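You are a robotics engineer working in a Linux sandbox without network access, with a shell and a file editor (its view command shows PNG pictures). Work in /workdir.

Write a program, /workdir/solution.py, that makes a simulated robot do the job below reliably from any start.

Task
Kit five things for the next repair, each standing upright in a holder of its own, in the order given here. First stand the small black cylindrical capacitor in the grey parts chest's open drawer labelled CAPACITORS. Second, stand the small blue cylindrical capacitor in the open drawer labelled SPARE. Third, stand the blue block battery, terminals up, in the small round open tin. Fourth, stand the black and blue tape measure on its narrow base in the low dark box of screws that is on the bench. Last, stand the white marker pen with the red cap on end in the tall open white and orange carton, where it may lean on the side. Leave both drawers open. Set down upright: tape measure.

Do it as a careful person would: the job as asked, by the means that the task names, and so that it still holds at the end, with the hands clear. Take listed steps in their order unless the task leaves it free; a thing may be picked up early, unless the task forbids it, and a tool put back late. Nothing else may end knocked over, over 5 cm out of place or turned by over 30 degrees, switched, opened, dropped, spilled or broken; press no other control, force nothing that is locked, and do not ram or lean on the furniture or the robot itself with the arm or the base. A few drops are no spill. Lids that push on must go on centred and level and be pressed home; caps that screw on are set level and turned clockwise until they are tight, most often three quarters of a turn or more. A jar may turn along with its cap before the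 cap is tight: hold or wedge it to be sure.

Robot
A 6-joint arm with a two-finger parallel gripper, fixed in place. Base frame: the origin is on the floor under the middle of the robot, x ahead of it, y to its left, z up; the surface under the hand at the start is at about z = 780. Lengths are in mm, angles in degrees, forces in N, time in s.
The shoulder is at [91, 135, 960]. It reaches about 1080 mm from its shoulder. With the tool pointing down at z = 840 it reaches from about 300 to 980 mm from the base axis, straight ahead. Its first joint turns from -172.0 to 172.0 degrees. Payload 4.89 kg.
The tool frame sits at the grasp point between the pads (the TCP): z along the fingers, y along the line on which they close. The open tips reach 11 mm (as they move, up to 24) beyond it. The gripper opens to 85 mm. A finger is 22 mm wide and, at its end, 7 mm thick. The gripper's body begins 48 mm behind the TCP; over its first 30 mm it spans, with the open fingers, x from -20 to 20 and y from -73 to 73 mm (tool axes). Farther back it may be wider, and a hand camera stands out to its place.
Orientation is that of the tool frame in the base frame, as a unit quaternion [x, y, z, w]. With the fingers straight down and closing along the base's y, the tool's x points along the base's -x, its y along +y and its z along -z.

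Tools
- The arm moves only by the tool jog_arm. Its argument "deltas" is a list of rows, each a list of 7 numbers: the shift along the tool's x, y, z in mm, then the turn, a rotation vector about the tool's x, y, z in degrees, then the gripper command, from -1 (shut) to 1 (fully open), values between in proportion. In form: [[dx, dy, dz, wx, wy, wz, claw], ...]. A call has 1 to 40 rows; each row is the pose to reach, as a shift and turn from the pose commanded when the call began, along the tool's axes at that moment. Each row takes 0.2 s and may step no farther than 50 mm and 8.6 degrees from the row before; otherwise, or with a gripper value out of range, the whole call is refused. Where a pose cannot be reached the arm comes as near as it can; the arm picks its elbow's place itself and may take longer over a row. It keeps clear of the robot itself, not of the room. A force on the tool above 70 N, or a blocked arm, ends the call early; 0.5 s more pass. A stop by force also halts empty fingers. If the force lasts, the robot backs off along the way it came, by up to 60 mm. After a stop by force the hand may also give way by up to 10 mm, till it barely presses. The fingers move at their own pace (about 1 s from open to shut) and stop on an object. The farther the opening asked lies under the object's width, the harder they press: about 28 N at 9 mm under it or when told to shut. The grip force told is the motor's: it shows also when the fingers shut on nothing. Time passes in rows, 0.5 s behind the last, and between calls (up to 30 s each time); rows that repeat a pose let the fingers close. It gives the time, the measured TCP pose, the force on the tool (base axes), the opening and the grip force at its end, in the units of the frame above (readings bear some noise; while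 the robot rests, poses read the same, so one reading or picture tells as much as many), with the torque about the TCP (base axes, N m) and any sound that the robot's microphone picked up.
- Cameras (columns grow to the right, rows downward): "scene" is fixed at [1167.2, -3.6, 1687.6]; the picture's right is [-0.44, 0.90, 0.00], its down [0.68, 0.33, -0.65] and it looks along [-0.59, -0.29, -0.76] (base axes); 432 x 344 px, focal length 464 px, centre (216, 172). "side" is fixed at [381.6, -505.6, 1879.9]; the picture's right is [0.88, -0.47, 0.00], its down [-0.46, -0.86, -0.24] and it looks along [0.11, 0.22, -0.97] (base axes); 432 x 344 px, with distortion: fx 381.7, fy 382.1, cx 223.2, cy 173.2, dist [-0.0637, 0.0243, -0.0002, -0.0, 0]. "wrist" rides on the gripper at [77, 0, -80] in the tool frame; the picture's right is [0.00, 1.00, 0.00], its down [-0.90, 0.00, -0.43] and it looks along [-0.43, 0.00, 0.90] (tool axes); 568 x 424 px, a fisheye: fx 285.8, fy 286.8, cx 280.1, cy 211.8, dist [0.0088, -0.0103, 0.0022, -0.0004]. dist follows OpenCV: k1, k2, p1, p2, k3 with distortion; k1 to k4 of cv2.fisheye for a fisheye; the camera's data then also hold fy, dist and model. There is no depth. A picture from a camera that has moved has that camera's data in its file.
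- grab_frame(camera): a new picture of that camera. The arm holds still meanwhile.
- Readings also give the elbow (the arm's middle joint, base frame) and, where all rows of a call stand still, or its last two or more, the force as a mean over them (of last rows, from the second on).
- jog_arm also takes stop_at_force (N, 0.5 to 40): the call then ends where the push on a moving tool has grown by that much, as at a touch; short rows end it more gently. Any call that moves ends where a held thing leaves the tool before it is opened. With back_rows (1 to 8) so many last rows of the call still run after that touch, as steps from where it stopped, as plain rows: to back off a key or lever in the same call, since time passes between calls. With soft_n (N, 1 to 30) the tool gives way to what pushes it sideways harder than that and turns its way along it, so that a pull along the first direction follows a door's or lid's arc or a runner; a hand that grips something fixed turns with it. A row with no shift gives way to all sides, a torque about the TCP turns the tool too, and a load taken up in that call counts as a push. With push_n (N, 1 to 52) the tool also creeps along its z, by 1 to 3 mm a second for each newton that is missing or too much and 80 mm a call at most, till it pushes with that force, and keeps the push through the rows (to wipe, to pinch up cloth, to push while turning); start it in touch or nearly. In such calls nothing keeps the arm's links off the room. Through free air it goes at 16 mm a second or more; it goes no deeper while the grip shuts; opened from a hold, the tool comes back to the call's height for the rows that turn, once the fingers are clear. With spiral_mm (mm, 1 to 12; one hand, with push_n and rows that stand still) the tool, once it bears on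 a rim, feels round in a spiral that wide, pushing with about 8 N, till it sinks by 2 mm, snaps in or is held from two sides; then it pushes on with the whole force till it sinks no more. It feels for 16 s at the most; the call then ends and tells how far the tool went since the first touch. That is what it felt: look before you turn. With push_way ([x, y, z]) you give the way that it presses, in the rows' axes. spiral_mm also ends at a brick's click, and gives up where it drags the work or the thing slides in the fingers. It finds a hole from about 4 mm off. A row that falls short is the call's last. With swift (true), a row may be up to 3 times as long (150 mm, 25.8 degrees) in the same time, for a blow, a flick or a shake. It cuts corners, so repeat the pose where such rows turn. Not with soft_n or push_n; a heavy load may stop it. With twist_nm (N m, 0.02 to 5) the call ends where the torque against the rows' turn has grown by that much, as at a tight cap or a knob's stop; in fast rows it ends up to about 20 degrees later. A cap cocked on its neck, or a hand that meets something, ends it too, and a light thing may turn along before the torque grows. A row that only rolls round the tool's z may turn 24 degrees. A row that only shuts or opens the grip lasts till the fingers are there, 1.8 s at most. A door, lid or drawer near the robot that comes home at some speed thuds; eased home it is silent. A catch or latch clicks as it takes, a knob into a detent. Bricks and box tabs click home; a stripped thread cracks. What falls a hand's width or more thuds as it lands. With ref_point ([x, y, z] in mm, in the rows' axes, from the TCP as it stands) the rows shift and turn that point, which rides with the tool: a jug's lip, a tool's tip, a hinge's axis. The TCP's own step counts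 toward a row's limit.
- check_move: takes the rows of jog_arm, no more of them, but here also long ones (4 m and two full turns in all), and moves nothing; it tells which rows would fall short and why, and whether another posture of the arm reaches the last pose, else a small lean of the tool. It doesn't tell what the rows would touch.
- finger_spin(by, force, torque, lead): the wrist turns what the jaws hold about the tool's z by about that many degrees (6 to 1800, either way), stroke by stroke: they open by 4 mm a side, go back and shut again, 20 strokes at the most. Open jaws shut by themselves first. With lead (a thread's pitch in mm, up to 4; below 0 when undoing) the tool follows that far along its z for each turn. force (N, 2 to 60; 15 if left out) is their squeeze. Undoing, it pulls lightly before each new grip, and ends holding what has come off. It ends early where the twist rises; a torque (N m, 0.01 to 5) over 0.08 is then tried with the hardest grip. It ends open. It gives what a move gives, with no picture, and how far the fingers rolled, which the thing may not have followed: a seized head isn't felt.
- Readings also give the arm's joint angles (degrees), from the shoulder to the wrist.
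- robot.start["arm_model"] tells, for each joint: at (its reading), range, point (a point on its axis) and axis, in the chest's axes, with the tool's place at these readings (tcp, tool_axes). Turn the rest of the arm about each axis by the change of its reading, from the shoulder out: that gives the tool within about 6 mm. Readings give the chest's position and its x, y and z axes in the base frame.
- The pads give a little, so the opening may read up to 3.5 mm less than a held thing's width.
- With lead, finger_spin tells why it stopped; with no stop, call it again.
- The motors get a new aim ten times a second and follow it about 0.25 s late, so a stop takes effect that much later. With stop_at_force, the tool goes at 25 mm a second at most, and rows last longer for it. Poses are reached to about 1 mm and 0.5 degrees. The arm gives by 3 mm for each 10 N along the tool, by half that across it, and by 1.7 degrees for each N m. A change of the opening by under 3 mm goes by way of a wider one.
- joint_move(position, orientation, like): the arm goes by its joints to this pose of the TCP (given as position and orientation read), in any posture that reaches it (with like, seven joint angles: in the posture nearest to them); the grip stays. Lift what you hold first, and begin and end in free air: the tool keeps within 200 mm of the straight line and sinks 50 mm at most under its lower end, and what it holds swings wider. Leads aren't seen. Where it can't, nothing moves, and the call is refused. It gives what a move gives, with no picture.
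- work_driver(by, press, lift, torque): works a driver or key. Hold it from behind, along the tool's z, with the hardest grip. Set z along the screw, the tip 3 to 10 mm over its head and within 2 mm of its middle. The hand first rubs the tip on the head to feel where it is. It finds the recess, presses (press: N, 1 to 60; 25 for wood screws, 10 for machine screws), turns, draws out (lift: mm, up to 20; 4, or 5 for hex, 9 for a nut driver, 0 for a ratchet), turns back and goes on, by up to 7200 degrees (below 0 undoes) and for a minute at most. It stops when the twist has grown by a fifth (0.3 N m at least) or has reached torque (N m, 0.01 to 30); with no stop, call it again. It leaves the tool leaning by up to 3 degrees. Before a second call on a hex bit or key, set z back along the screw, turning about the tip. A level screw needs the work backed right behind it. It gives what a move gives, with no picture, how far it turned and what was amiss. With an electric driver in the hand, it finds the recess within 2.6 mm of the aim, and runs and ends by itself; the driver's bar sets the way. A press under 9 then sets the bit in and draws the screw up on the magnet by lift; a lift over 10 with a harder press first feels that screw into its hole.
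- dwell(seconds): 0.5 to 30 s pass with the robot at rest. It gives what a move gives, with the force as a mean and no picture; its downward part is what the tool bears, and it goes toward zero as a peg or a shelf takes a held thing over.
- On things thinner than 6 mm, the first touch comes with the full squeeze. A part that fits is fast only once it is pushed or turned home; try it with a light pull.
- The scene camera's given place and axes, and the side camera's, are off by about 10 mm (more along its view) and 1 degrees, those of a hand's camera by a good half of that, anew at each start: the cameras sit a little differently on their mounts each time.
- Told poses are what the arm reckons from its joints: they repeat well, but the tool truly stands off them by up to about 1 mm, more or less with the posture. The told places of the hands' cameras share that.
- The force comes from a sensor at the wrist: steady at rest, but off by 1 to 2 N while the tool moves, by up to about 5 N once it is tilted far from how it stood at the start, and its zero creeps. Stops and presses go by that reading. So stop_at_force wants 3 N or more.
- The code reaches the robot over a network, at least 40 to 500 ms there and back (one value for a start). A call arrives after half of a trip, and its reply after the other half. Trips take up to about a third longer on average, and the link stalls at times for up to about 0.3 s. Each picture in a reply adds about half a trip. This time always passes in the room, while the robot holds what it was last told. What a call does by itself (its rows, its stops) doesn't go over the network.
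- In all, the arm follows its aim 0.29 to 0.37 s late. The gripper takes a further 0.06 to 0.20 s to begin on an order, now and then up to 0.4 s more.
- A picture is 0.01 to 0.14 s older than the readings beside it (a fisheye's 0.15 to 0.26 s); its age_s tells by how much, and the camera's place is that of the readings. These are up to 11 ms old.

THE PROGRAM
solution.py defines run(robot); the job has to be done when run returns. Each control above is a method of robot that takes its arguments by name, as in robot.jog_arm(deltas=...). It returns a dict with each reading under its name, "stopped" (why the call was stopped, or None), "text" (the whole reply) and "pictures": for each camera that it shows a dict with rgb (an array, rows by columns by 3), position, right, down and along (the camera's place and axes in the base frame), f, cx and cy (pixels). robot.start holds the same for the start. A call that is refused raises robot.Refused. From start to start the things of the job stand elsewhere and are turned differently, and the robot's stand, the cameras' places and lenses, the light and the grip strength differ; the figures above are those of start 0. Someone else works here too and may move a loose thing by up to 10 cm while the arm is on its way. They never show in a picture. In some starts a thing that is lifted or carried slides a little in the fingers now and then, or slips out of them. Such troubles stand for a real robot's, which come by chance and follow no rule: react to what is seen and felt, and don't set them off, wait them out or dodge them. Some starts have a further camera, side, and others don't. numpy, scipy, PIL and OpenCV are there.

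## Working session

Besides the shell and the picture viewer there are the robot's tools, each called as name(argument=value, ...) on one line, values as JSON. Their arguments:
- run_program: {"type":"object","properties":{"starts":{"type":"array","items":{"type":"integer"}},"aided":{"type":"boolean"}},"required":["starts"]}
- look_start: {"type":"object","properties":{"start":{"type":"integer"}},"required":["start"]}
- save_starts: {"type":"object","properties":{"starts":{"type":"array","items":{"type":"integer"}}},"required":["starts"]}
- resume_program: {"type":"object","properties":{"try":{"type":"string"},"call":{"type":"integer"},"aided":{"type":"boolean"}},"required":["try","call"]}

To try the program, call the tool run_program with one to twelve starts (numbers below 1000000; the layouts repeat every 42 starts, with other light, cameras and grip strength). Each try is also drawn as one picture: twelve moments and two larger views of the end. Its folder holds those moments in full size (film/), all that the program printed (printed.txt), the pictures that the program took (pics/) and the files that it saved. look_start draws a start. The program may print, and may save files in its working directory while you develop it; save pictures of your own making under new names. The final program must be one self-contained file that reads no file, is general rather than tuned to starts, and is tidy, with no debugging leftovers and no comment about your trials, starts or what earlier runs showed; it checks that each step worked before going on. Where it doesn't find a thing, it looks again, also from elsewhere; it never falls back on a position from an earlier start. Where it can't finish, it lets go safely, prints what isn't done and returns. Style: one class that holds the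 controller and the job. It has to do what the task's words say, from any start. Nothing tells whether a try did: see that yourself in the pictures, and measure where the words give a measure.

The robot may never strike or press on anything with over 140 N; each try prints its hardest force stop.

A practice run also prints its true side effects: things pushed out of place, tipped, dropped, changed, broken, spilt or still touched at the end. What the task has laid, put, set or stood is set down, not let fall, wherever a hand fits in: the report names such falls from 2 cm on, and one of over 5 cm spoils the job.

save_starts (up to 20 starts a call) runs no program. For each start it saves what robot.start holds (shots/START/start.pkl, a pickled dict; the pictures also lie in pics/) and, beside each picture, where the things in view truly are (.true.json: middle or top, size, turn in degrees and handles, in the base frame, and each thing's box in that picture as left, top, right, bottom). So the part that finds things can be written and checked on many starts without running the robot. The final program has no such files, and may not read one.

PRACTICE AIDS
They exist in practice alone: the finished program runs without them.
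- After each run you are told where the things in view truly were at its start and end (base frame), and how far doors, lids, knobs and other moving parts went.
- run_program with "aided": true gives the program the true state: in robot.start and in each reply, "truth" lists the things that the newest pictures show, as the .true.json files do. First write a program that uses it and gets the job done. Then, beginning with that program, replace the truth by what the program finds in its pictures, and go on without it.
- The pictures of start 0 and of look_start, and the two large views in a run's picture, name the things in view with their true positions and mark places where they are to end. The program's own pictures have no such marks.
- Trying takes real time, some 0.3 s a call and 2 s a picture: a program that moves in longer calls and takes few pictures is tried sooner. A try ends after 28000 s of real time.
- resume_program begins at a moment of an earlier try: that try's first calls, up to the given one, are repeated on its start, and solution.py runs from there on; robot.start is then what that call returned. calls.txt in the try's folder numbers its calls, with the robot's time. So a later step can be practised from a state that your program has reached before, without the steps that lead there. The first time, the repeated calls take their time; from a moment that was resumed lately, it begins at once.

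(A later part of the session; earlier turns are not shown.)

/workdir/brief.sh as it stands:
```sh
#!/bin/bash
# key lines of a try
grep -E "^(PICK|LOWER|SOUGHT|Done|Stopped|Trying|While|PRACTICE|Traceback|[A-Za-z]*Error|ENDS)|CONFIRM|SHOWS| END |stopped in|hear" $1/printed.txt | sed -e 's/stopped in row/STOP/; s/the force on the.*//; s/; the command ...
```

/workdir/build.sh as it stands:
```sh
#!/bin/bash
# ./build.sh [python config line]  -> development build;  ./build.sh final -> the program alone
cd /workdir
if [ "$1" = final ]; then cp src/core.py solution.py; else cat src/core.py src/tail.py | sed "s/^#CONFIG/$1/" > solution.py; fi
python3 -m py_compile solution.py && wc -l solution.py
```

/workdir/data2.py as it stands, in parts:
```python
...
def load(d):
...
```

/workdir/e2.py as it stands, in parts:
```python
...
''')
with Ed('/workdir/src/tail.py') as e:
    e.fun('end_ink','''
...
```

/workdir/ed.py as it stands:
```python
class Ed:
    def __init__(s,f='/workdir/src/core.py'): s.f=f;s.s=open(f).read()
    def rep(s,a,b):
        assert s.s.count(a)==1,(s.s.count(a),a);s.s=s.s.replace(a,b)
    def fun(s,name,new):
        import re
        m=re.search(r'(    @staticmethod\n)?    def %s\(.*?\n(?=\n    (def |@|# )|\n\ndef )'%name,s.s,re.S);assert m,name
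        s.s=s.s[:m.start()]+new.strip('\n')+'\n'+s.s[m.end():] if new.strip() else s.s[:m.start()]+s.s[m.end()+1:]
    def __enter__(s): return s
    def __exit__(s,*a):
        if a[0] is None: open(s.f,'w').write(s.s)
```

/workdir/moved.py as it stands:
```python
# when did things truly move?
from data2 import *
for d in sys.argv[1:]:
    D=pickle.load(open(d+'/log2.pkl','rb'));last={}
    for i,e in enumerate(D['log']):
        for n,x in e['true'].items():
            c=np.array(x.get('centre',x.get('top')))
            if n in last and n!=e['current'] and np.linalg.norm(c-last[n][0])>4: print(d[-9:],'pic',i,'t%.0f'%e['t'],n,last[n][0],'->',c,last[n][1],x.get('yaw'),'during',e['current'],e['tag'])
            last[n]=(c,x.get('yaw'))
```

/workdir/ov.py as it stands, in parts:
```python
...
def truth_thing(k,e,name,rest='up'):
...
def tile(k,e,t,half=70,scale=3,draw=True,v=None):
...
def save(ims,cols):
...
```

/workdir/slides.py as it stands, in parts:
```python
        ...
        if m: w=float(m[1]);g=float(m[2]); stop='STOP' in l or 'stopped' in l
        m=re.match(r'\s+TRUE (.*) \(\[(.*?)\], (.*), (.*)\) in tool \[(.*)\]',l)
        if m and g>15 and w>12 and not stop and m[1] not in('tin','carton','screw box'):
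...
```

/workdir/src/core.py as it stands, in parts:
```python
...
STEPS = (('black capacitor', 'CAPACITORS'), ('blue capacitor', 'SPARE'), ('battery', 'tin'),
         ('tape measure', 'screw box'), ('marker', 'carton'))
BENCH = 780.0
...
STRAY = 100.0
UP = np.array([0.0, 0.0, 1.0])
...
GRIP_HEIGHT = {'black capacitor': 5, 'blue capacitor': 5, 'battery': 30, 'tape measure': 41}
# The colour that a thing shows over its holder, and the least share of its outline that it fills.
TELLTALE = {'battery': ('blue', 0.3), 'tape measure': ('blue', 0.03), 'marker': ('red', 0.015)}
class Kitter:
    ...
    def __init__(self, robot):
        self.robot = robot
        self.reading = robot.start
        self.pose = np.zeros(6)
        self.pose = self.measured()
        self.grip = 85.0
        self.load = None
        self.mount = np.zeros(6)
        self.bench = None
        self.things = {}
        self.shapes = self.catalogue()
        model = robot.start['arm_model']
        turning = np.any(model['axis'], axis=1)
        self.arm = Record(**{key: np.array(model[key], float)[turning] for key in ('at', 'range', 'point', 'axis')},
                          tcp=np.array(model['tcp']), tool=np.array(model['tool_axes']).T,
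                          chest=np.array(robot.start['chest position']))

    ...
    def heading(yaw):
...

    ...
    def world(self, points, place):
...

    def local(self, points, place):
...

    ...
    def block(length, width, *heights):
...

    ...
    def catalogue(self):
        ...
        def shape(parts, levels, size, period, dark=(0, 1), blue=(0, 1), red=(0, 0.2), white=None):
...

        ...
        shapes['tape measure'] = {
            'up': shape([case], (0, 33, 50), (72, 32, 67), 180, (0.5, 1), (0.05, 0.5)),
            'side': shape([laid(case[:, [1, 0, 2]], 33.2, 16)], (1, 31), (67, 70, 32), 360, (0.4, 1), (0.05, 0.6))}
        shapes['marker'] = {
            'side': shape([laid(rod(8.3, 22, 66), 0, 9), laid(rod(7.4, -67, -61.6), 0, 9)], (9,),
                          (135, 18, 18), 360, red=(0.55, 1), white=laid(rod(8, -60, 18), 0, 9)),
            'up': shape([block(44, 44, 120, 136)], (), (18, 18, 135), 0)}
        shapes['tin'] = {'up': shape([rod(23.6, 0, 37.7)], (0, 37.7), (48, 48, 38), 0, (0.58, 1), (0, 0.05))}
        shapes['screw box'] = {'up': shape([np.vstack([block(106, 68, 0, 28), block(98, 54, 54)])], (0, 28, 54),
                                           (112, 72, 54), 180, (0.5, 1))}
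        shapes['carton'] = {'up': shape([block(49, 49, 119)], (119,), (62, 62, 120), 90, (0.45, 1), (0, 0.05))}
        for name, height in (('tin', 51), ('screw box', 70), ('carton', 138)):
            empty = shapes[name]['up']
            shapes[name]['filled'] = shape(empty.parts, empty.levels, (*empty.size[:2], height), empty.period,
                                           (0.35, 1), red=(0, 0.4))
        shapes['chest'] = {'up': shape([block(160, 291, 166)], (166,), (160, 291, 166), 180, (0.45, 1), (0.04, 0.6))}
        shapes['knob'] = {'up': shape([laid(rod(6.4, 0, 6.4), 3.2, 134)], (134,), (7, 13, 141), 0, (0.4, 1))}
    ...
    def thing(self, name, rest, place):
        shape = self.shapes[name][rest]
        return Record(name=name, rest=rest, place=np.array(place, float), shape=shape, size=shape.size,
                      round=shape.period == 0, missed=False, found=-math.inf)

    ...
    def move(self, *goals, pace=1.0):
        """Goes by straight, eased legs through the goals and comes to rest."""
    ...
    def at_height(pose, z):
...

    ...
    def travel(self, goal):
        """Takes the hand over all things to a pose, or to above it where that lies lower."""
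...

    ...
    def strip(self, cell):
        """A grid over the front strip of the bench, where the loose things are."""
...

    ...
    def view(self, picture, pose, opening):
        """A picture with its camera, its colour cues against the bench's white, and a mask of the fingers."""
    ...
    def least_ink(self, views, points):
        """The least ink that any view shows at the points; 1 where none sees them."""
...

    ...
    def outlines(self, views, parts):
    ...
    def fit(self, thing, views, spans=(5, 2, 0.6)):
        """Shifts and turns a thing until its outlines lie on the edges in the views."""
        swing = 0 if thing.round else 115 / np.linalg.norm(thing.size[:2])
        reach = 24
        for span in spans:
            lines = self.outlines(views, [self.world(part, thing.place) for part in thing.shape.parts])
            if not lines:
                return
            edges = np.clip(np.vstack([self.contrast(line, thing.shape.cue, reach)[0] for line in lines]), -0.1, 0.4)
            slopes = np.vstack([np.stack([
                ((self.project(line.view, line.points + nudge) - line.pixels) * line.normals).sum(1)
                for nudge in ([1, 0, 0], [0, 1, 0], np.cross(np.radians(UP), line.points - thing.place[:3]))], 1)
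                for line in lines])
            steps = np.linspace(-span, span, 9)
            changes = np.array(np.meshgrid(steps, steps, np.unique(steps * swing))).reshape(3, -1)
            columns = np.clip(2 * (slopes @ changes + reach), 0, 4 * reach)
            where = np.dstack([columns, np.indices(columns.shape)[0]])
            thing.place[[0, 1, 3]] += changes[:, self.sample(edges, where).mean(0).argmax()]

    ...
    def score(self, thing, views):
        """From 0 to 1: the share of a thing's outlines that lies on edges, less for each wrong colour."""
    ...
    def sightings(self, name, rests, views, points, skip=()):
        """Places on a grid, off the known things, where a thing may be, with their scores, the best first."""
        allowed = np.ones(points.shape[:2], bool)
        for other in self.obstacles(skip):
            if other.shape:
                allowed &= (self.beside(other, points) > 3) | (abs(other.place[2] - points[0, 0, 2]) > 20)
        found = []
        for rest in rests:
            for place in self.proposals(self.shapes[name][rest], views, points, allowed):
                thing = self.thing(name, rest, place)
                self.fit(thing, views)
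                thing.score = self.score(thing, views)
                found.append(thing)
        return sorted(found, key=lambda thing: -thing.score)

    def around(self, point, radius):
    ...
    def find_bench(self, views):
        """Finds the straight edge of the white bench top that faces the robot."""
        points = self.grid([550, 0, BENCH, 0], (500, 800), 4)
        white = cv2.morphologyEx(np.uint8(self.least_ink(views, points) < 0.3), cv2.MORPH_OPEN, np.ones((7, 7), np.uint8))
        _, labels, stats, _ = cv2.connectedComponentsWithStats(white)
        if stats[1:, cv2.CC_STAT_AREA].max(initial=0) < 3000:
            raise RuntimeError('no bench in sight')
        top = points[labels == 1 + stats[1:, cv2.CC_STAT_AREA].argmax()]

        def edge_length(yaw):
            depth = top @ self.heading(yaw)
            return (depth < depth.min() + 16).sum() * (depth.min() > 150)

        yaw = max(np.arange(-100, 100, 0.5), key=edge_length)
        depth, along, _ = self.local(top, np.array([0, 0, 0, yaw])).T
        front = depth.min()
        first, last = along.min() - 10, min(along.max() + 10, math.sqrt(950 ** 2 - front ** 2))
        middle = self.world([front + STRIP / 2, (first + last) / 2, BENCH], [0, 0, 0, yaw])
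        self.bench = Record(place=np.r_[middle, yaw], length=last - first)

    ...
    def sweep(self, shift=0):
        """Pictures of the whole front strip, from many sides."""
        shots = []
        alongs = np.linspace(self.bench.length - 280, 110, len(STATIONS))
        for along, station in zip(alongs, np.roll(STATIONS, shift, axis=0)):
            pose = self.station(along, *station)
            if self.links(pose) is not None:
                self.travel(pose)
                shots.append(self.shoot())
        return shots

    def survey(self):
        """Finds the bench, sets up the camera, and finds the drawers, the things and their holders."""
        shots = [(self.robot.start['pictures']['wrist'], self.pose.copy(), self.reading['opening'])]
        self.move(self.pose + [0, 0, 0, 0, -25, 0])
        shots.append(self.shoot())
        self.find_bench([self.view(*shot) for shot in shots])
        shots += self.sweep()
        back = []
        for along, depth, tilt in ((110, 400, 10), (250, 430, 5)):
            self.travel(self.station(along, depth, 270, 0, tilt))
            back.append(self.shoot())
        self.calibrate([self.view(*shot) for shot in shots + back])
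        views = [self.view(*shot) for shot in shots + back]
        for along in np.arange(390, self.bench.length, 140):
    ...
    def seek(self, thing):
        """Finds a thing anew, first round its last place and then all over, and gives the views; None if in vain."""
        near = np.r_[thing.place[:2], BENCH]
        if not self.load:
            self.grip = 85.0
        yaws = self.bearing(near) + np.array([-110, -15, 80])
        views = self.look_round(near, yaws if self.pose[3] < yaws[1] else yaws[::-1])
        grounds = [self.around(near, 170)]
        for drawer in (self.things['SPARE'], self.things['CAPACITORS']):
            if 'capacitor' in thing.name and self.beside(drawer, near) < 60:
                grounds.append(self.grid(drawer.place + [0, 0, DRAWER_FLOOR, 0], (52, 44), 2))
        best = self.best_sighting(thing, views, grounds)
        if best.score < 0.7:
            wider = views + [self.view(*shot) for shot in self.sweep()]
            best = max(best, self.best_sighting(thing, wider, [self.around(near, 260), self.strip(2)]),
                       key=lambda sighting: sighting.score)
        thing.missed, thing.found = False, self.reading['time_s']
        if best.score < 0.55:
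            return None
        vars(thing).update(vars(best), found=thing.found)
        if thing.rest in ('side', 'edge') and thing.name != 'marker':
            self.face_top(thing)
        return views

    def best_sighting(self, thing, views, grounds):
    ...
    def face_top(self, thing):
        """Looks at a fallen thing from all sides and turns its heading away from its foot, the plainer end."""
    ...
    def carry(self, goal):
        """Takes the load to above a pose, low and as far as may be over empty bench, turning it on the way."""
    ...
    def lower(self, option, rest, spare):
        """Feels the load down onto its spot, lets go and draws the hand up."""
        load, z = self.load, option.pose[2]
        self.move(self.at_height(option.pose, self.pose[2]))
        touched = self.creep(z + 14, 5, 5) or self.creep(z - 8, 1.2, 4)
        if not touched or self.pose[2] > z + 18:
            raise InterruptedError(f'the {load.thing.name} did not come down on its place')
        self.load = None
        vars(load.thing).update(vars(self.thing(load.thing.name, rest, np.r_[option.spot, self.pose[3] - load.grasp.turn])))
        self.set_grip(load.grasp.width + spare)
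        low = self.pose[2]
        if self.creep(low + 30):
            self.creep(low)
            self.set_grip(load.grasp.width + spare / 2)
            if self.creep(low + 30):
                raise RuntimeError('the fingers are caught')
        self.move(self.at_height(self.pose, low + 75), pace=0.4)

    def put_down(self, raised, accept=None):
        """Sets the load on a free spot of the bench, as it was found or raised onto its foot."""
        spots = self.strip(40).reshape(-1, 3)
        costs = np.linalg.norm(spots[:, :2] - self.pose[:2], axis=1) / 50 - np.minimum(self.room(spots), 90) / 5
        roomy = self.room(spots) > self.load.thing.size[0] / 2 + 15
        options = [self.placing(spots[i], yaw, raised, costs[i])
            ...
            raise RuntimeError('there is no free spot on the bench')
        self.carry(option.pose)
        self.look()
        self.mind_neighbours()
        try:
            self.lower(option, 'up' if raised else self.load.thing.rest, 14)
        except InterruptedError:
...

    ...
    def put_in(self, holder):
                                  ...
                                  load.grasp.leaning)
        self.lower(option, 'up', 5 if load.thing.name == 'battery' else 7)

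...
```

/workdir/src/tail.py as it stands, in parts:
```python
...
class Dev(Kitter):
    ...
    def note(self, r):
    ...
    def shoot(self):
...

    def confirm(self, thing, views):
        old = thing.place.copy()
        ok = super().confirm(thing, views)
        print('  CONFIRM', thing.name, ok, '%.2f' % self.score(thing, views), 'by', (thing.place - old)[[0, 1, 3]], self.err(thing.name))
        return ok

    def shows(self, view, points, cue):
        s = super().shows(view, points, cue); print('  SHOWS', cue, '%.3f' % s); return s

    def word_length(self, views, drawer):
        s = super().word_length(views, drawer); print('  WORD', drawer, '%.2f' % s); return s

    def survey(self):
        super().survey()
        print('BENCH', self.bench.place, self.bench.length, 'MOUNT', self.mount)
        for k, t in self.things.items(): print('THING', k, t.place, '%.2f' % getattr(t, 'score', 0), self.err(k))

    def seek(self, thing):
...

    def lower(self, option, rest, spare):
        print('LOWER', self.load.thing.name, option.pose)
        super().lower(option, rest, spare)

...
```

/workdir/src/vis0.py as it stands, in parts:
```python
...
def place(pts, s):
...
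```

resume_program(try="010_start6", call=120, aided=true)

```text
start 6: the program ran to its end; ended at 280 s after 15 calls; force stops 0; side effects: bulb box was pushed out of place; bulb box is still touched; picture: runs/011_start6/film.png
truly, at the start (base frame, mm): capacitor middle [561.0, -48.0, 798.0], turned 67.0 degrees; capacitors drawer top [764.0, -537.0, 900.0], turned -135.0 degrees; capacitor middle [395.0, -453.0, 798.0], turned 137.0 degrees; spare drawer top [629.0, -672.0, 900.0], turned -135.0 degrees; block battery middle [649.0, -80.0, 804.0], turned 136.0 degrees; small tin middle [518.0, -273.0, 799.0], turned 173.0 degrees; tape measure middle [448.0, -128.0, 813.0], turned 27.0 degrees; box of wood screws middle [598.0, -173.0, 806.0], turned -110.0 degrees; marker pen middle [747.0, 68.0, 789.0], turned 22.0 degrees; light bulb box middle [810.0, -77.0, 839.0], turned 160.0 degrees; wooden stand middle [1882.0, 661.0, 415.0], turned -76.0 degrees
truly, at the end (base frame, mm): capacitor middle [759.0, -532.0, 919.0], turned 68.0 degrees; capacitors drawer top [764.0, -537.0, 900.0], turned -135.0 degrees; capacitor middle [624.0, -666.0, 919.0], turned 138.0 degrees; spare drawer top [629.0, -672.0, 900.0], turned -135.0 degrees; block battery middle [518.0, -272.0, 806.0], turned 135.0 degrees; small tin middle [517.0, -272.0, 799.0], turned 173.0 degrees; tape measure middle [599.0, -173.0, 816.0], turned 71.0 degrees; box of wood screws middle [598.0, -173.0, 806.0], turned -110.0 degrees; marker pen middle [808.0, -77.0, 926.0], turned -64.0 degrees; light bulb box middle [809.0, -77.0, 914.0], turned 160.0 degrees; air gun hose middle [898.0, -200.0, 811.0]; tin lid middle [919.0, 71.0, 785.0], turned -135.0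 degrees; air heat knob middle [1063.0, -163.0, 848.0], turned to 0.0 degrees (shut 0.0, open 270.0); air flow knob middle [1042.0, -208.0, 848.0], turned to 135.0 degrees (shut 0.0, open 270.0); iron cord middle [843.0, -292.0, 788.0]; iron heat knob middle [1021.0, -254.0, 848.0], turned to 0.0 degrees (shut 0.0, open 270.0)
truly, parts that move: air heat knob turns from 0 (shut) to 270 (open) degrees: 0 at the start, 0 to 0 on the way, 0 at the end; air flow knob turns from 0 (shut) to 270 (open) degrees: 135 at the start, 135 to 135 on the way, 135 at the end; iron heat knob turns from 0 (shut) to 270 (open) degrees: 0 at the start, 0 to 0 on the way, 0 at the end; alcohol spray bottle trigger turns from 0 (shut) to 20 (open) degrees: -0 at the start, -0 to -0 on the way, -0 at the end; capacitors drawer slides from 0 (shut) to 105 (open) mm: 105 at the start, 104.9 to 105 on the way, 104.9 at the end; spare drawer slides from 0 (shut) to 105 (open) mm: 105 at the start, 105 to 105 on the way, 105 at the end; cells drawer slides from 0 (shut) to 105 (open) mm: 0 at the start, 0 to 0 on the way, 0 at the end; resistors drawer slides from 0 (shut) to 105 (open) mm: 0 at the start, 0 to 0 on the way, 0 at the end
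start None [('marker pen', [808.0, -76.0, 989.0], 90), ('light bulb box', [810.0, -77.0, 839.0], 0)]
  z [814.0, -59.7, 1013.0] [2.3, -0.2, -0.3] None
down None [('marker pen', [808.0, -77.0, 949.0], 90), ('light bulb box', [810.0, -77.0, 839.0], 0)]
  z [813.9, -59.8, 973.0] [2.5, -0.5, -0.4] None
down None [('marker pen', [808.0, -77.0, 908.0], 90), ('light bulb box', [810.0, -77.0, 839.0], 0)]
  z [814.3, -59.8, 929.3] [1.8, -0.2, -0.4] None
down None [('marker pen', [808.0, -77.0, 865.0], 90), ('light bulb box', [810.0, -77.0, 839.0], 0)]
  z [814.4, -59.9, 914.7] [1.8, 0.1, 0.9] None
bottom None [('marker pen', [808.0, -77.0, 850.0], 90), ('light bulb box', [810.0, -77.0, 839.0], 0)]
open None [('marker pen', [808.0, -77.0, 851.0], 90), ('light bulb box', [809.0, -77.0, 839.0], 0)]
  z [814.0, -59.7, 944.0] [1.6, -0.2, -1.3] None
up30 None [('marker pen', [808.0, -77.0, 881.0], 90), ('light bulb box', [810.0, -77.0, 869.0], 0)]
  z [813.8, -59.8, 988.8] [2.0, 0.2, -1.6] None
up75 None [('marker pen', [808.0, -77.0, 926.0], 90), ('light bulb box', [809.0, -77.0, 914.0], 0)]
```

```bash
cd /workdir; cat > solution.py <<'EOF'
import numpy as np
from scipy.spatial.transform import Rotation
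def run(robot):
    R = Rotation.from_quat(robot.start['orientation']).as_matrix()
    def show(tag):
        r = robot.grab_frame(camera='side')
        print(tag, [(x.get('centre')) for x in r['truth'] if 'bulb' in x['name'] or 'marker' in x['name']])
    def go(dz, step, grip):
        n = int(abs(dz) / step)
        r = robot.jog_arm(deltas=[[*map(float, R.T @ [0, 0, dz * (i + 1) / n]), 0, 0, 0, grip] for i in range(n)])
        return r['position'][2], r['opening']
    go(-124, 8, -1); show(go(-14.5, 1.2, -1))
    for w in (19, 20, 21, 22, 23, 24, 26):
        g = w / 42.5 - 1
        robot.jog_arm(deltas=[[0] * 6 + [g]] * 3)
        show((w, go(8, 2, g)))
        go(-8, 2, g)
        robot.jog_arm(deltas=[[0] * 6 + [-1]] * 3)
    print('\n'*2600)
EOF
```

```text
(no output)
```

resume_program(try="010_start6", call=120, aided=true)

```text
start 6: the program ran to its end; ended at 314 s after 38 calls; force stops 0; side effects: marker is still touched; picture: runs/012_start6/film.png
truly, at the start (base frame, mm): capacitor middle [561.0, -48.0, 798.0], turned 67.0 degrees; capacitors drawer top [764.0, -537.0, 900.0], turned -135.0 degrees; capacitor middle [395.0, -453.0, 798.0], turned 137.0 degrees; spare drawer top [629.0, -672.0, 900.0], turned -135.0 degrees; block battery middle [649.0, -80.0, 804.0], turned 136.0 degrees; small tin middle [518.0, -273.0, 799.0], turned 173.0 degrees; tape measure middle [448.0, -128.0, 813.0], turned 27.0 degrees; box of wood screws middle [598.0, -173.0, 806.0], turned -110.0 degrees; marker pen middle [747.0, 68.0, 789.0], turned 22.0 degrees; light bulb box middle [810.0, -77.0, 839.0], turned 160.0 degrees; wooden stand middle [1882.0, 661.0, 415.0], turned -76.0 degrees
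truly, at the end (base frame, mm): capacitor middle [759.0, -532.0, 919.0], turned 68.0 degrees; capacitors drawer top [764.0, -537.0, 900.0], turned -135.0 degrees; capacitor middle [624.0, -666.0, 919.0], turned 138.0 degrees; spare drawer top [629.0, -672.0, 900.0], turned -135.0 degrees; block battery middle [518.0, -272.0, 806.0], turned 135.0 degrees; small tin middle [517.0, -272.0, 799.0], turned 173.0 degrees; tape measure middle [599.0, -173.0, 816.0], turned 71.0 degrees; box of wood screws middle [598.0, -173.0, 806.0], turned -110.0 degrees; marker pen middle [808.0, -76.0, 850.0], turned -179.0 degrees; light bulb box middle [810.0, -77.0, 839.0], turned 160.0 degrees; air gun hose middle [898.0, -200.0, 811.0]; tin lid middle [919.0, 71.0, 785.0], turned -135.0 degrees; iron cord middle [843.0, -292.0, 788.0]; air heat knob middle [1063.0, -163.0, 848.0], turned to 0.0 degrees (shut 0.0, open 270.0); air flow knob middle [1042.0, -208.0, 848.0], turned to 135.0 degrees (shut 0.0, open 270.0); iron heat knob middle [1021.0, -254.0, 848.0], turned to 0.0 degrees (shut 0.0, open 270.0)
truly, parts that move: air heat knob turns from 0 (shut) to 270 (open) degrees: 0 at the start, 0 to 0 on the way, 0 at the end; air flow knob turns from 0 (shut) to 270 (open) degrees: 135 at the start, 135 to 135 on the way, 135 at the end; iron heat knob turns from 0 (shut) to 270 (open) degrees: 0 at the start, 0 to 0 on the way, 0 at the end
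```

```bash
cd /workdir; grep -v '^$' runs/012_start6/printed.txt
```

```text
(915.4, 16.8) [[808.0, -77.0, 851.0], [810.0, -77.0, 839.0]]
(19, (923.1, 18.8)) [[808.0, -77.0, 850.0], [810.0, -77.0, 839.0]]
(20, (923.0, 19.6)) [[808.0, -76.0, 850.0], [810.0, -77.0, 839.0]]
(21, (922.9, 20.7)) [[807.0, -76.0, 850.0], [810.0, -77.0, 839.0]]
(22, (922.9, 21.6)) [[807.0, -76.0, 850.0], [810.0, -77.0, 839.0]]
(23, (923.3, 22.1)) [[807.0, -76.0, 859.0], [809.0, -77.0, 848.0]]
(24, (922.8, 22.7)) [[807.0, -76.0, 858.0], [810.0, -76.0, 847.0]]
(26, (923.1, 25.2)) [[807.0, -76.0, 859.0], [810.0, -76.0, 847.0]]
```

```bash
cd /workdir; grep -E " (16[0-4]|21[4-9])\.[0-9] s" runs/010_start6/calls.txt; cat > solution.py <<'EOF'
import numpy as np
from scipy.spatial.transform import Rotation
def run(robot):
    R = Rotation.from_quat(robot.start['orientation']).as_matrix()
    w0 = robot.start['opening']
    names = ('small tin', 'block battery') if w0 < 25 else ('box of wood screws', 'tape measure')
    def show(tag):
        r = robot.grab_frame(camera='wrist')
        print(tag, [(x.get('centre')) for x in r['truth'] if x['name'] in names])
    def go(dz, step, grip):
        n = int(abs(dz) / step)
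        r = robot.jog_arm(deltas=[[*map(float, R.T @ [0, 0, dz * (i + 1) / n]), 0, 0, 0, grip] for i in range(n)], stop_at_force=6)
        return r['position'][2], r['opening'], r['ft_force'][2]
    for deeper in (0, 4, 4):
        if deeper:
            g = (w0 + 3) / 42.5 - 1
            robot.jog_arm(deltas=[[0] * 6 + [g]] * 3)
            print('deeper', go(-deeper, 2, g))
            robot.jog_arm(deltas=[[0] * 6 + [-1]] * 3)
        for w in (2, 3.5, 5, 7, 10):
            g = (w0 + w) / 42.5 - 1
            robot.jog_arm(deltas=[[0] * 6 + [g]] * 3)
            show((w, go(8, 2, g)))
            go(-8, 2, g)
            robot.jog_arm(deltas=[[0] * 6 + [-1]] * 3)
    print('\n'*2600)
EOF
```

```text
74 162.1 s jog_arm
75 164.0 s jog_arm
98 216.7 s jog_arm
99 218.4 s jog_arm
```

resume_program(try="010_start6", call=74, aided=true)

```text
start 6: the program ran to its end; ended at 265 s after 81 calls; force stops 0; side effects: block battery is still touched; picture: runs/013_start6/film.png
truly, at the start (base frame, mm): capacitor middle [561.0, -48.0, 798.0], turned 67.0 degrees; capacitors drawer top [764.0, -537.0, 900.0], turned -135.0 degrees; capacitor middle [395.0, -453.0, 798.0], turned 137.0 degrees; spare drawer top [629.0, -672.0, 900.0], turned -135.0 degrees; block battery middle [649.0, -80.0, 804.0], turned 136.0 degrees; small tin middle [518.0, -273.0, 799.0], turned 173.0 degrees; tape measure middle [448.0, -128.0, 813.0], turned 27.0 degrees; box of wood screws middle [598.0, -173.0, 806.0], turned -110.0 degrees; marker pen middle [747.0, 68.0, 789.0], turned 22.0 degrees; light bulb box middle [810.0, -77.0, 839.0], turned 160.0 degrees; wooden stand middle [1882.0, 661.0, 415.0], turned -76.0 degrees
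truly, at the end (base frame, mm): capacitor middle [759.0, -532.0, 919.0], turned 68.0 degrees; capacitors drawer top [764.0, -537.0, 900.0], turned -135.0 degrees; capacitor middle [624.0, -666.0, 919.0], turned 138.0 degrees; spare drawer top [629.0, -672.0, 900.0], turned -135.0 degrees; block battery middle [517.0, -272.0, 806.0], turned 134.0 degrees; small tin middle [519.0, -270.0, 799.0], turned 171.0 degrees; tape measure middle [448.0, -128.0, 813.0], turned 27.0 degrees; box of wood screws middle [598.0, -173.0, 806.0], turned -110.0 degrees; marker pen middle [747.0, 68.0, 789.0], turned 22.0 degrees; light bulb box middle [810.0, -77.0, 839.0], turned 160.0 degrees; charging plug middle [687.0, -401.0, 784.0], turned 150.0 degrees; mobile phone middle [647.0, -470.0, 784.0], turned 150.0 degrees; paint brush middle [495.0, -559.0, 787.0], turned -47.0 degrees; iron cord middle [843.0, -292.0, 788.0]; capacitors drawer middle [775.0, -548.0, 913.0], slid to 104.9 (shut 0.0, open 105.0); air gun hose middle [898.0, -200.0, 811.0]
truly, parts that move: air heat knob turns from 0 (shut) to 270 (open) degrees: 0 at the start, 0 to 0 on the way, 0 at the end; air flow knob turns from 0 (shut) to 270 (open) degrees: 135 at the start, 135 to 135 on the way, 135 at the end; iron heat knob turns from 0 (shut) to 270 (open) degrees: 0 at the start, 0 to 0 on the way, 0 at the end; alcohol spray bottle trigger turns from 0 (shut) to 20 (open) degrees: -0 at the start, -0 to -0 on the way, -0 at the end; capacitors drawer slides from 0 (shut) to 105 (open) mm: 105 at the start, 104.9 to 105 on the way, 104.9 at the end; spare drawer slides from 0 (shut) to 105 (open) mm: 105 at the start, 105 to 105 on the way, 105 at the end; cells drawer slides from 0 (shut) to 105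 (open) mm: 0 at the start, 0 to 0 on the way, 0 at the end; resistors drawer slides from 0 (shut) to 105 (open) mm: 0 at the start, 0 to 0 on the way, 0 at the end
```

resume_program(try="010_start6", call=98, aided=true)

```text
start 6: the program ran to its end; ended at 320 s after 81 calls; force stops 0; side effects: tape measure is still touched; picture: runs/014_start6/film.png
truly, at the start (base frame, mm): capacitor middle [561.0, -48.0, 798.0], turned 67.0 degrees; capacitors drawer top [764.0, -537.0, 900.0], turned -135.0 degrees; capacitor middle [395.0, -453.0, 798.0], turned 137.0 degrees; spare drawer top [629.0, -672.0, 900.0], turned -135.0 degrees; block battery middle [649.0, -80.0, 804.0], turned 136.0 degrees; small tin middle [518.0, -273.0, 799.0], turned 173.0 degrees; tape measure middle [448.0, -128.0, 813.0], turned 27.0 degrees; box of wood screws middle [598.0, -173.0, 806.0], turned -110.0 degrees; marker pen middle [747.0, 68.0, 789.0], turned 22.0 degrees; light bulb box middle [810.0, -77.0, 839.0], turned 160.0 degrees; wooden stand middle [1882.0, 661.0, 415.0], turned -76.0 degrees
truly, at the end (base frame, mm): capacitor middle [759.0, -532.0, 919.0], turned 68.0 degrees; capacitors drawer top [764.0, -537.0, 900.0], turned -135.0 degrees; capacitor middle [624.0, -666.0, 919.0], turned 138.0 degrees; spare drawer top [629.0, -672.0, 900.0], turned -135.0 degrees; block battery middle [518.0, -272.0, 806.0], turned 135.0 degrees; small tin middle [517.0, -272.0, 799.0], turned 173.0 degrees; tape measure middle [598.0, -172.0, 816.0], turned 71.0 degrees; box of wood screws middle [598.0, -173.0, 806.0], turned -110.0 degrees; marker pen middle [747.0, 68.0, 789.0], turned 22.0 degrees; light bulb box middle [810.0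, -77.0, 839.0], turned 160.0 degrees; wooden stand middle [1882.0, 661.0, 415.0], turned -76.0 degrees; charging plug middle [687.0, -401.0, 784.0], turned 150.0 degrees; iron cord middle [843.0, -292.0, 788.0]; air gun hose middle [898.0, -200.0, 811.0]; mobile phone middle [647.0, -470.0, 784.0], turned 150.0 degrees; paint brush middle [495.0, -559.0, 787.0], turned -47.0 degrees
truly, parts that move: capacitors drawer slides from 0 (shut) to 105 (open) mm: 104.9 at the start, 104.9 to 104.9 on the way, 104.9 at the end; spare drawer slides from 0 (shut) to 105 (open) mm: 105 at the start, 105 to 105 on the way, 105 at the end; alcohol spray bottle trigger turns from 0 (shut) to 20 (open) degrees: -0 at the start, -0 to -0 on the way, -0 at the end
```

```bash
cd /workdir; grep -v '^$' runs/013_start6/printed.txt; grep -v '^$' runs/014_start6/printed.txt
```

```text
(2, (843.6, 19.6, 0.0)) [[518.0, -272.0, 806.0], [518.0, -273.0, 799.0]]
(3.5, (843.4, 21.6, -0.7)) [[518.0, -272.0, 806.0], [517.0, -273.0, 799.0]]
(5, (843.9, 22.4, -0.6)) [[518.0, -272.0, 806.0], [518.0, -271.0, 799.0]]
(7, (843.3, 24.4, -0.1)) [[515.0, -275.0, 806.0], [518.0, -272.0, 799.0]]
(10, (843.2, 26.9, -1.2)) [[515.0, -275.0, 811.0], [518.0, -272.0, 805.0]]
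deeper (836.6, 20.4, 1.5)
(2, (844.7, 19.6, -0.6)) [[516.0, -273.0, 806.0], [517.0, -273.0, 799.0]]
(3.5, (845.1, 21.6, 0.4)) [[517.0, -273.0, 806.0], [517.0, -272.0, 799.0]]
(5, (844.9, 22.4, -0.7)) [[518.0, -271.0, 806.0], [517.0, -272.0, 799.0]]
(7, (844.8, 24.4, -0.2)) [[517.0, -272.0, 806.0], [517.0, -272.0, 799.0]]
(10, (844.1, 26.9, -1.1)) [[517.0, -273.0, 813.0], [517.0, -272.0, 807.0]]
deeper (836.4, 20.4, 1.0)
(2, (844.3, 19.6, -0.3)) [[517.0, -273.0, 806.0], [517.0, -272.0, 799.0]]
(3.5, (844.5, 21.6, -0.3)) [[517.0, -272.0, 806.0], [517.0, -272.0, 799.0]]
(5, (844.9, 22.4, 0.1)) [[517.0, -272.0, 806.0], [517.0, -273.0, 799.0]]
(7, (844.5, 24.4, -0.6)) [[518.0, -272.0, 806.0], [517.0, -272.0, 799.0]]
(10, (843.8, 26.9, -0.8)) [[519.0, -270.0, 813.0], [517.0, -272.0, 807.0]]
(2, (855.5, 34.4, -0.3)) [[599.0, -173.0, 816.0], [598.0, -173.0, 806.0]]
(3.5, (855.6, 35.6, -0.3)) [[598.0, -173.0, 816.0], [598.0, -173.0, 806.0]]
(5, (856.2, 36.4, -0.2)) [[598.0, -173.0, 816.0], [598.0, -173.0, 806.0]]
(7, (855.3, 39.5, -0.5)) [[598.0, -173.0, 816.0], [598.0, -173.0, 806.0]]
(10, (856.0, 41.7, -0.6)) [[598.0, -173.0, 816.0], [598.0, -173.0, 806.0]]
deeper (844.9, 34.4, 2.5)
(2, (851.8, 33.3, 0.0)) [[598.0, -173.0, 816.0], [598.0, -173.0, 806.0]]
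(3.5, (851.8, 35.6, 0.1)) [[599.0, -173.0, 816.0], [598.0, -173.0, 806.0]]
(5, (852.0, 36.4, -0.5)) [[598.0, -173.0, 816.0], [598.0, -173.0, 806.0]]
(7, (855.0, 38.4, -0.2)) [[598.0, -173.0, 816.0], [598.0, -173.0, 806.0]]
(10, (855.1, 41.7, -0.7)) [[598.0, -173.0, 816.0], [598.0, -173.0, 806.0]]
deeper (844.3, 33.9, 0.4)
(2, (852.7, 33.9, -0.1)) [[598.0, -173.0, 816.0], [598.0, -173.0, 806.0]]
(3.5, (852.1, 35.6, -0.6)) [[598.0, -173.0, 816.0], [598.0, -173.0, 806.0]]
(5, (852.5, 36.7, -0.1)) [[598.0, -173.0, 816.0], [598.0, -173.0, 806.0]]
(7, (852.4, 38.4, -0.6)) [[598.0, -173.0, 816.0], [598.0, -173.0, 806.0]]
(10, (856.5, 41.7, -0.4)) [[598.0, -173.0, 816.0], [598.0, -173.0, 806.0]]
```

```bash
cd /workdir; cat > t10.py <<'EOF'
from ov import *
import itertools
S=[];ims=[]
for d in sorted(glob.glob('runs/00[89]_*')+glob.glob('runs/010_start[056]')):
    k,L=load(d)
    for i,e in enumerate(L):
        if 'screw box' not in e['true']: continue
        hover=e['current']=='tape measure' and 'put_in' in e['tag']
        if hover or (2<=i<=8):
            t=truth_thing(k,e,'screw box');v=view(k,e)
            l=k.outlines([v],[k.world(t.shape.parts[0],t.place)])
            if l and np.linalg.norm(v.eye[:2]-t.place[:2])<250: S.append((k,e,v,hover))
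            if hover: ims.append(tile(k,e,t,110,1.8))
save(ims[:6],3)
print(len(S))
for l,w,h,tl,tw in [(106,68,28,98,54),(106,72,28,98,54),(110,72,28,98,54),(108,70,40,98,54),(108,72,40,98,58),(106,68,40,104,60),(110,72,34,100,60),(108,70,34,102,64),(106,72,34,100,64)]:
    sc=[];er=[]
    for k,e,v,hover in S:
        t=truth_thing(k,e,'screw box');p=t.place.copy();t.shape.parts=[np.vstack([k.block(l,w,0,h),k.block(tl,tw,54)])]
        k.fit(t,[v],(4,1.5,.5));sc.append(k.score(t,[v]))
        if hover: er.append(np.r_[k.local(t.place[:3],p)[:2],t.place[3]-p[3]])
    print(l,w,h,tl,tw,'%.2f %.2f'%(np.mean(sc),np.min(sc)),'hover %.2f'%np.mean([s for s,x in zip(sc,S) if x[3]]),np.sqrt(np.mean(np.square(er),0)))
EOF
python3 t10.py
```

```text
36
106 68 28 98 54 0.89 0.69 hover 0.74 [0.73 2.79 0.4 ]
106 72 28 98 54 0.84 0.61 hover 0.68 [0.78 4.76 0.69]
110 72 28 98 54 0.81 0.57 hover 0.66 [2.15 4.64 1.23]
108 70 40 98 54 0.80 0.54 hover 0.62 [1.3  5.45 1.15]
108 72 40 98 58 0.76 0.51 hover 0.59 [1.27 6.24 1.48]
106 68 40 104 60 0.80 0.60 hover 0.68 [0.67 4.73 0.51]
110 72 34 100 60 0.74 0.49 hover 0.63 [2.19 5.37 1.37]
108 70 34 102 64 0.74 0.56 hover 0.64 [1.3  4.95 0.57]
106 72 34 100 64 0.74 0.54 hover 0.61 [0.75 5.63 0.9 ]
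```

View /workdir/v/a.png

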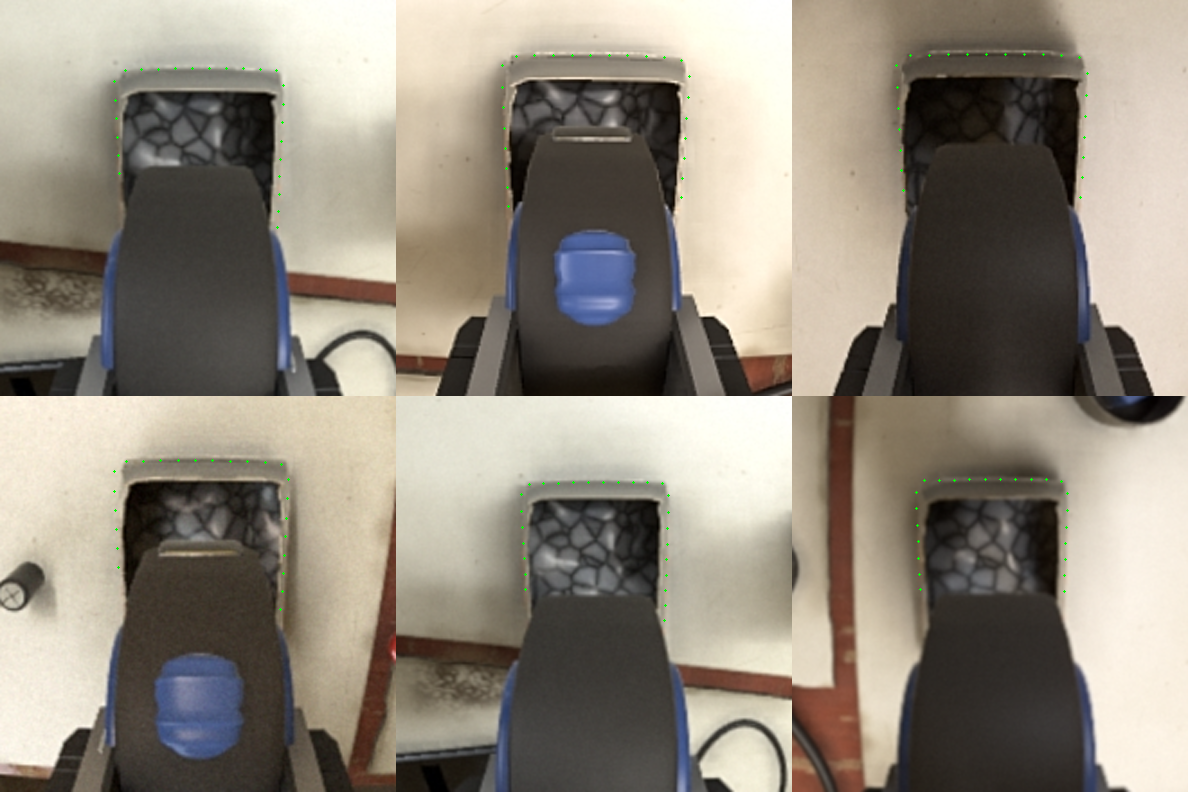

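```bash
cd /workdir; python3 - <<'EOF'
s=open('t10.py').read()
s=s.replace("for l,w,h,tl,tw in [","for l,w,h,tl,tw,m in [(106,64,28,98,54,0),(106,62,28,98,54,0),(106,66,28,98,54,1),(106,64,28,98,54,1),(106,64,28,96,52,1),(106,66,28,94,52,1),(106,66,24,100,55,1)]:\n#[")
s=s.replace("k.block(tl,tw,54)])]","k.block(tl,tw,54)])]+[k.block(tl,tw,54)]*m").replace("print(l,w,h,tl,tw,","print(l,w,h,tl,tw,m,")
open('t10.py','w').write(s)
EOF
python3 t10.py
```

```text
36
106 64 28 98 54 0 0.92 0.64 hover 0.86 [2.45 0.83 1.4 ]
106 62 28 98 54 0 0.92 0.81 hover 0.91 [0.73 0.39 0.34]
106 66 28 98 54 1 0.90 0.81 hover 0.89 [1.15 0.63 0.53]
106 64 28 98 54 1 0.91 0.82 hover 0.92 [1.15 0.61 0.69]
106 64 28 96 52 1 0.88 0.71 hover 0.82 [2.1  0.88 0.89]
106 66 28 94 52 1 0.83 0.59 hover 0.69 [3.08 1.06 0.55]
106 66 24 100 55 1 0.89 0.75 hover 0.88 [0.91 0.85 0.77]
```

```bash
cd /workdir; cat > e3.py <<'EOF'
from ed import Ed
with Ed() as e:
    e.rep("block(106, 68, 0, 28)","block(106, 62, 0, 28)")
    e.rep("missed=False, found=-math.inf)","missed=False, found=-math.inf, steady=0)")
    e.rep("""# The colour that""","""# How far the hand eases up and the fingers open to let go, so that they do not wedge in a narrow holder.
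RELEASE = {'battery': (0, 4.5), 'marker': (4, 3.5)}
# The colour that""")
    e.rep("""                thing.score = self.score(thing, views)
""","""                lines = self.outlines(views, [self.world(part, thing.place) for part in thing.shape.parts])
                seen = sum(len(line.points) for line in lines) / len(thing.shape.parts)
                thing.score = self.score(thing, views) * min(seen / 38, 1)
""")
    e.fun('confirm','''
    def confirm(self, thing, views):
        """Refines a thing's place in new views, and tells whether it is still there.

        The more often a search has found the thing unmoved, the poorer the match may be.
        """
        same = self.thing(thing.name, thing.rest, thing.place)
        self.fit(same, views, (4, 1.5, 0.5))
        score = self.score(same, views)
        rival = self.best_sighting(thing, views, [self.around(thing.place, 45 if score > 0.7 else STRAY + 10)])
        if score + 0.25 * thing.steady < max(0.45, rival.score - 0.12):
            return False
        thing.missed = False
        if score > 0.45:
            thing.place = same.place
        return True
''')
    e.rep("""        vars(thing).update(vars(best), found=thing.found)
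        if thing.rest in ('side', 'edge') and thing.name != 'marker':
            self.face_top(thing)
""","""        unmoved = best.rest == thing.rest and np.linalg.norm(best.place[:3] - thing.place[:3]) < 3
        vars(thing).update(vars(best))
        if thing.rest in ('side', 'edge') and thing.name != 'marker':
            self.face_top(thing)
        thing.found, thing.steady = self.reading['time_s'], (steady + 1) * unmoved
""")
    e.rep("""        thing.missed, thing.found = False, self.reading['time_s']
""","""        thing.missed, thing.found, steady = False, self.reading['time_s'], thing.steady
""")
    e.rep("            vars(thing).update(vars(best), found=thing.found)\n","            vars(thing).update(vars(best))\n")
    e.rep("""        _, labels, stats, _ = cv2.connectedComponentsWithStats(white)
        if stats[1:, cv2.CC_STAT_AREA].max(initial=0) < 3000:
            raise RuntimeError('no bench in sight')
        top = points[labels == 1 + stats[1:, cv2.CC_STAT_AREA].argmax()]
""","""        count, labels = cv2.connectedComponents(white)
        patches = [patch for label in range(1, count) if len(patch := points[labels == label]) > 5000]
        if not patches:
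            raise RuntimeError('no bench in sight')
        top = min(patches, key=lambda patch: np.linalg.norm(patch, axis=1).min())
""")
    e.rep("""        white = cv2.morphologyEx(np.uint8(self.least_ink(views, points) < 0.3), cv2.MORPH_OPEN, np.ones((7, 7), np.uint8))
""","""        white = np.uint8(self.least_ink(views, points) < 0.3)
        white = cv2.morphologyEx(white, cv2.MORPH_OPEN, np.ones((7, 7), np.uint8))
""")
    e.rep("""        shots = [(self.robot.start['pictures']['wrist'], self.pose.copy(), self.reading['opening'])]
        self.move(self.pose + [0, 0, 0, 0, -25, 0])
        shots.append(self.shoot())
""","""        shots = []
        for bearing in (-60, -25, 10):
            self.travel(np.r_[480 * self.heading(bearing) + (BENCH + 380) * UP, bearing, -15, 0])
            shots.append(self.shoot())
""")
    e.rep("""    def lower(self, option, rest, spare):
        \"\"\"Feels the load down onto its spot, lets go and draws the hand up.\"\"\"""","""    def lower(self, option, rest, ease, spare):
        \"\"\"Feels the load down onto its spot, lets go and draws the hand up.\"\"\"""")
    e.rep("""        self.load = None
        vars(load.thing).update(vars(self.thing(load.thing.name, rest, np.r_[option.spot, self.pose[3] - load.grasp.turn])))
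""","""        if ease:
            self.move(self.at_height(self.pose, self.pose[2] + ease))
        self.load = None
        place = np.r_[option.spot, self.pose[3] - load.grasp.turn]
        vars(load.thing).update(vars(self.thing(load.thing.name, rest, place)))
""")
    e.rep("self.load.thing.rest, 14)","self.load.thing.rest, 0, 14)")
    e.rep("self.lower(option, 'up', 5 if load.thing.name == 'battery' else 7)","self.lower(option, 'up', *RELEASE.get(load.thing.name, (0, 7)))")
    e.rep("""        self.carry(option.pose)
        if holder.shape:
""","""        self.carry(option.pose - np.r_[35 * load.grasp.leaning * self.heading(option.pose[3]), 0, 0, 0])
        if holder.shape:
""")
with Ed('/workdir/src/tail.py') as e:
    e.fun('lower','''
    def lower(self, option, rest, ease, spare):
        name = self.load.thing.name
        print('LOWER', name, option.pose)
        super().lower(option, rest, ease, spare)
        if self.true:
            r = self.robot.grab_frame(camera='scene'); self.note(r)
            r = self.robot.grab_frame(camera='wrist'); self.note(r)
            print('AFTER', [(n[:7], self.true[n].get('centre', self.true[n].get('top')), self.true[n].get('tilt')) for n in (name, dict(STEPS)[name]) if n in self.true])
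''')
    e.rep("            r = self.robot.grab_frame(camera='scene'); self.note(r)\n","")
EOF
python3 e3.py; ./build.sh; sed -i 's/PICK|LOWER|/PICK|LOWER|AFTER|/' brief.sh
cat > sum.sh <<'EOF'
#!/bin/bash
# one-line-per-event summary of tries
for d in "$@"; do echo "== $d"; grep -E "^(SOUGHT|Stopped|Trying|While|Traceback|[A-Za-z]*Error|AFTER|PICK)|CONFIRM.*False|CONFIRM.*True 0\.[0-6]|SHOWS blue 0.0[0-4]| END |hear" $d/printed.txt | grep -vE "^SOUGHT.*filled.* (0\.[789]|1\.0)" | python3 -c "
import sys,re
out=[]
for l in sys.stdin:
    l=re.sub(' +',' ',l.strip())
    if l.startswith('AFTER'):
        a=eval(l[6:]);z={'tin':799,'screw b':806,'carton':839}
        bad=[x for x in a if x[0] in z and (abs(x[1][2]-z[x[0]])>1 or (x[2] or 0)>2)]
        if bad: out.append('LIFTED '+str(a))
        continue
    if l.startswith('PICK'):
        g=float(l.split()[-1]);p=re.search(r'\[(.*)\]',l).group(1).split()
        out.append('P:%s/%s/%s%s'%(l.split()[1][:4],l.split('[')[0].split()[-1],p[4].rstrip('.'),' gap%g'%g if g<8 else ''));continue
    out.append('\n '+l.replace('Trying again: the','!').replace(' out of the fingers.','')[:120])
print(' '.join(out))"; python3 moved.py $d; done
EOF
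chmod +x sum.sh
```

```text
1208 solution.py
```

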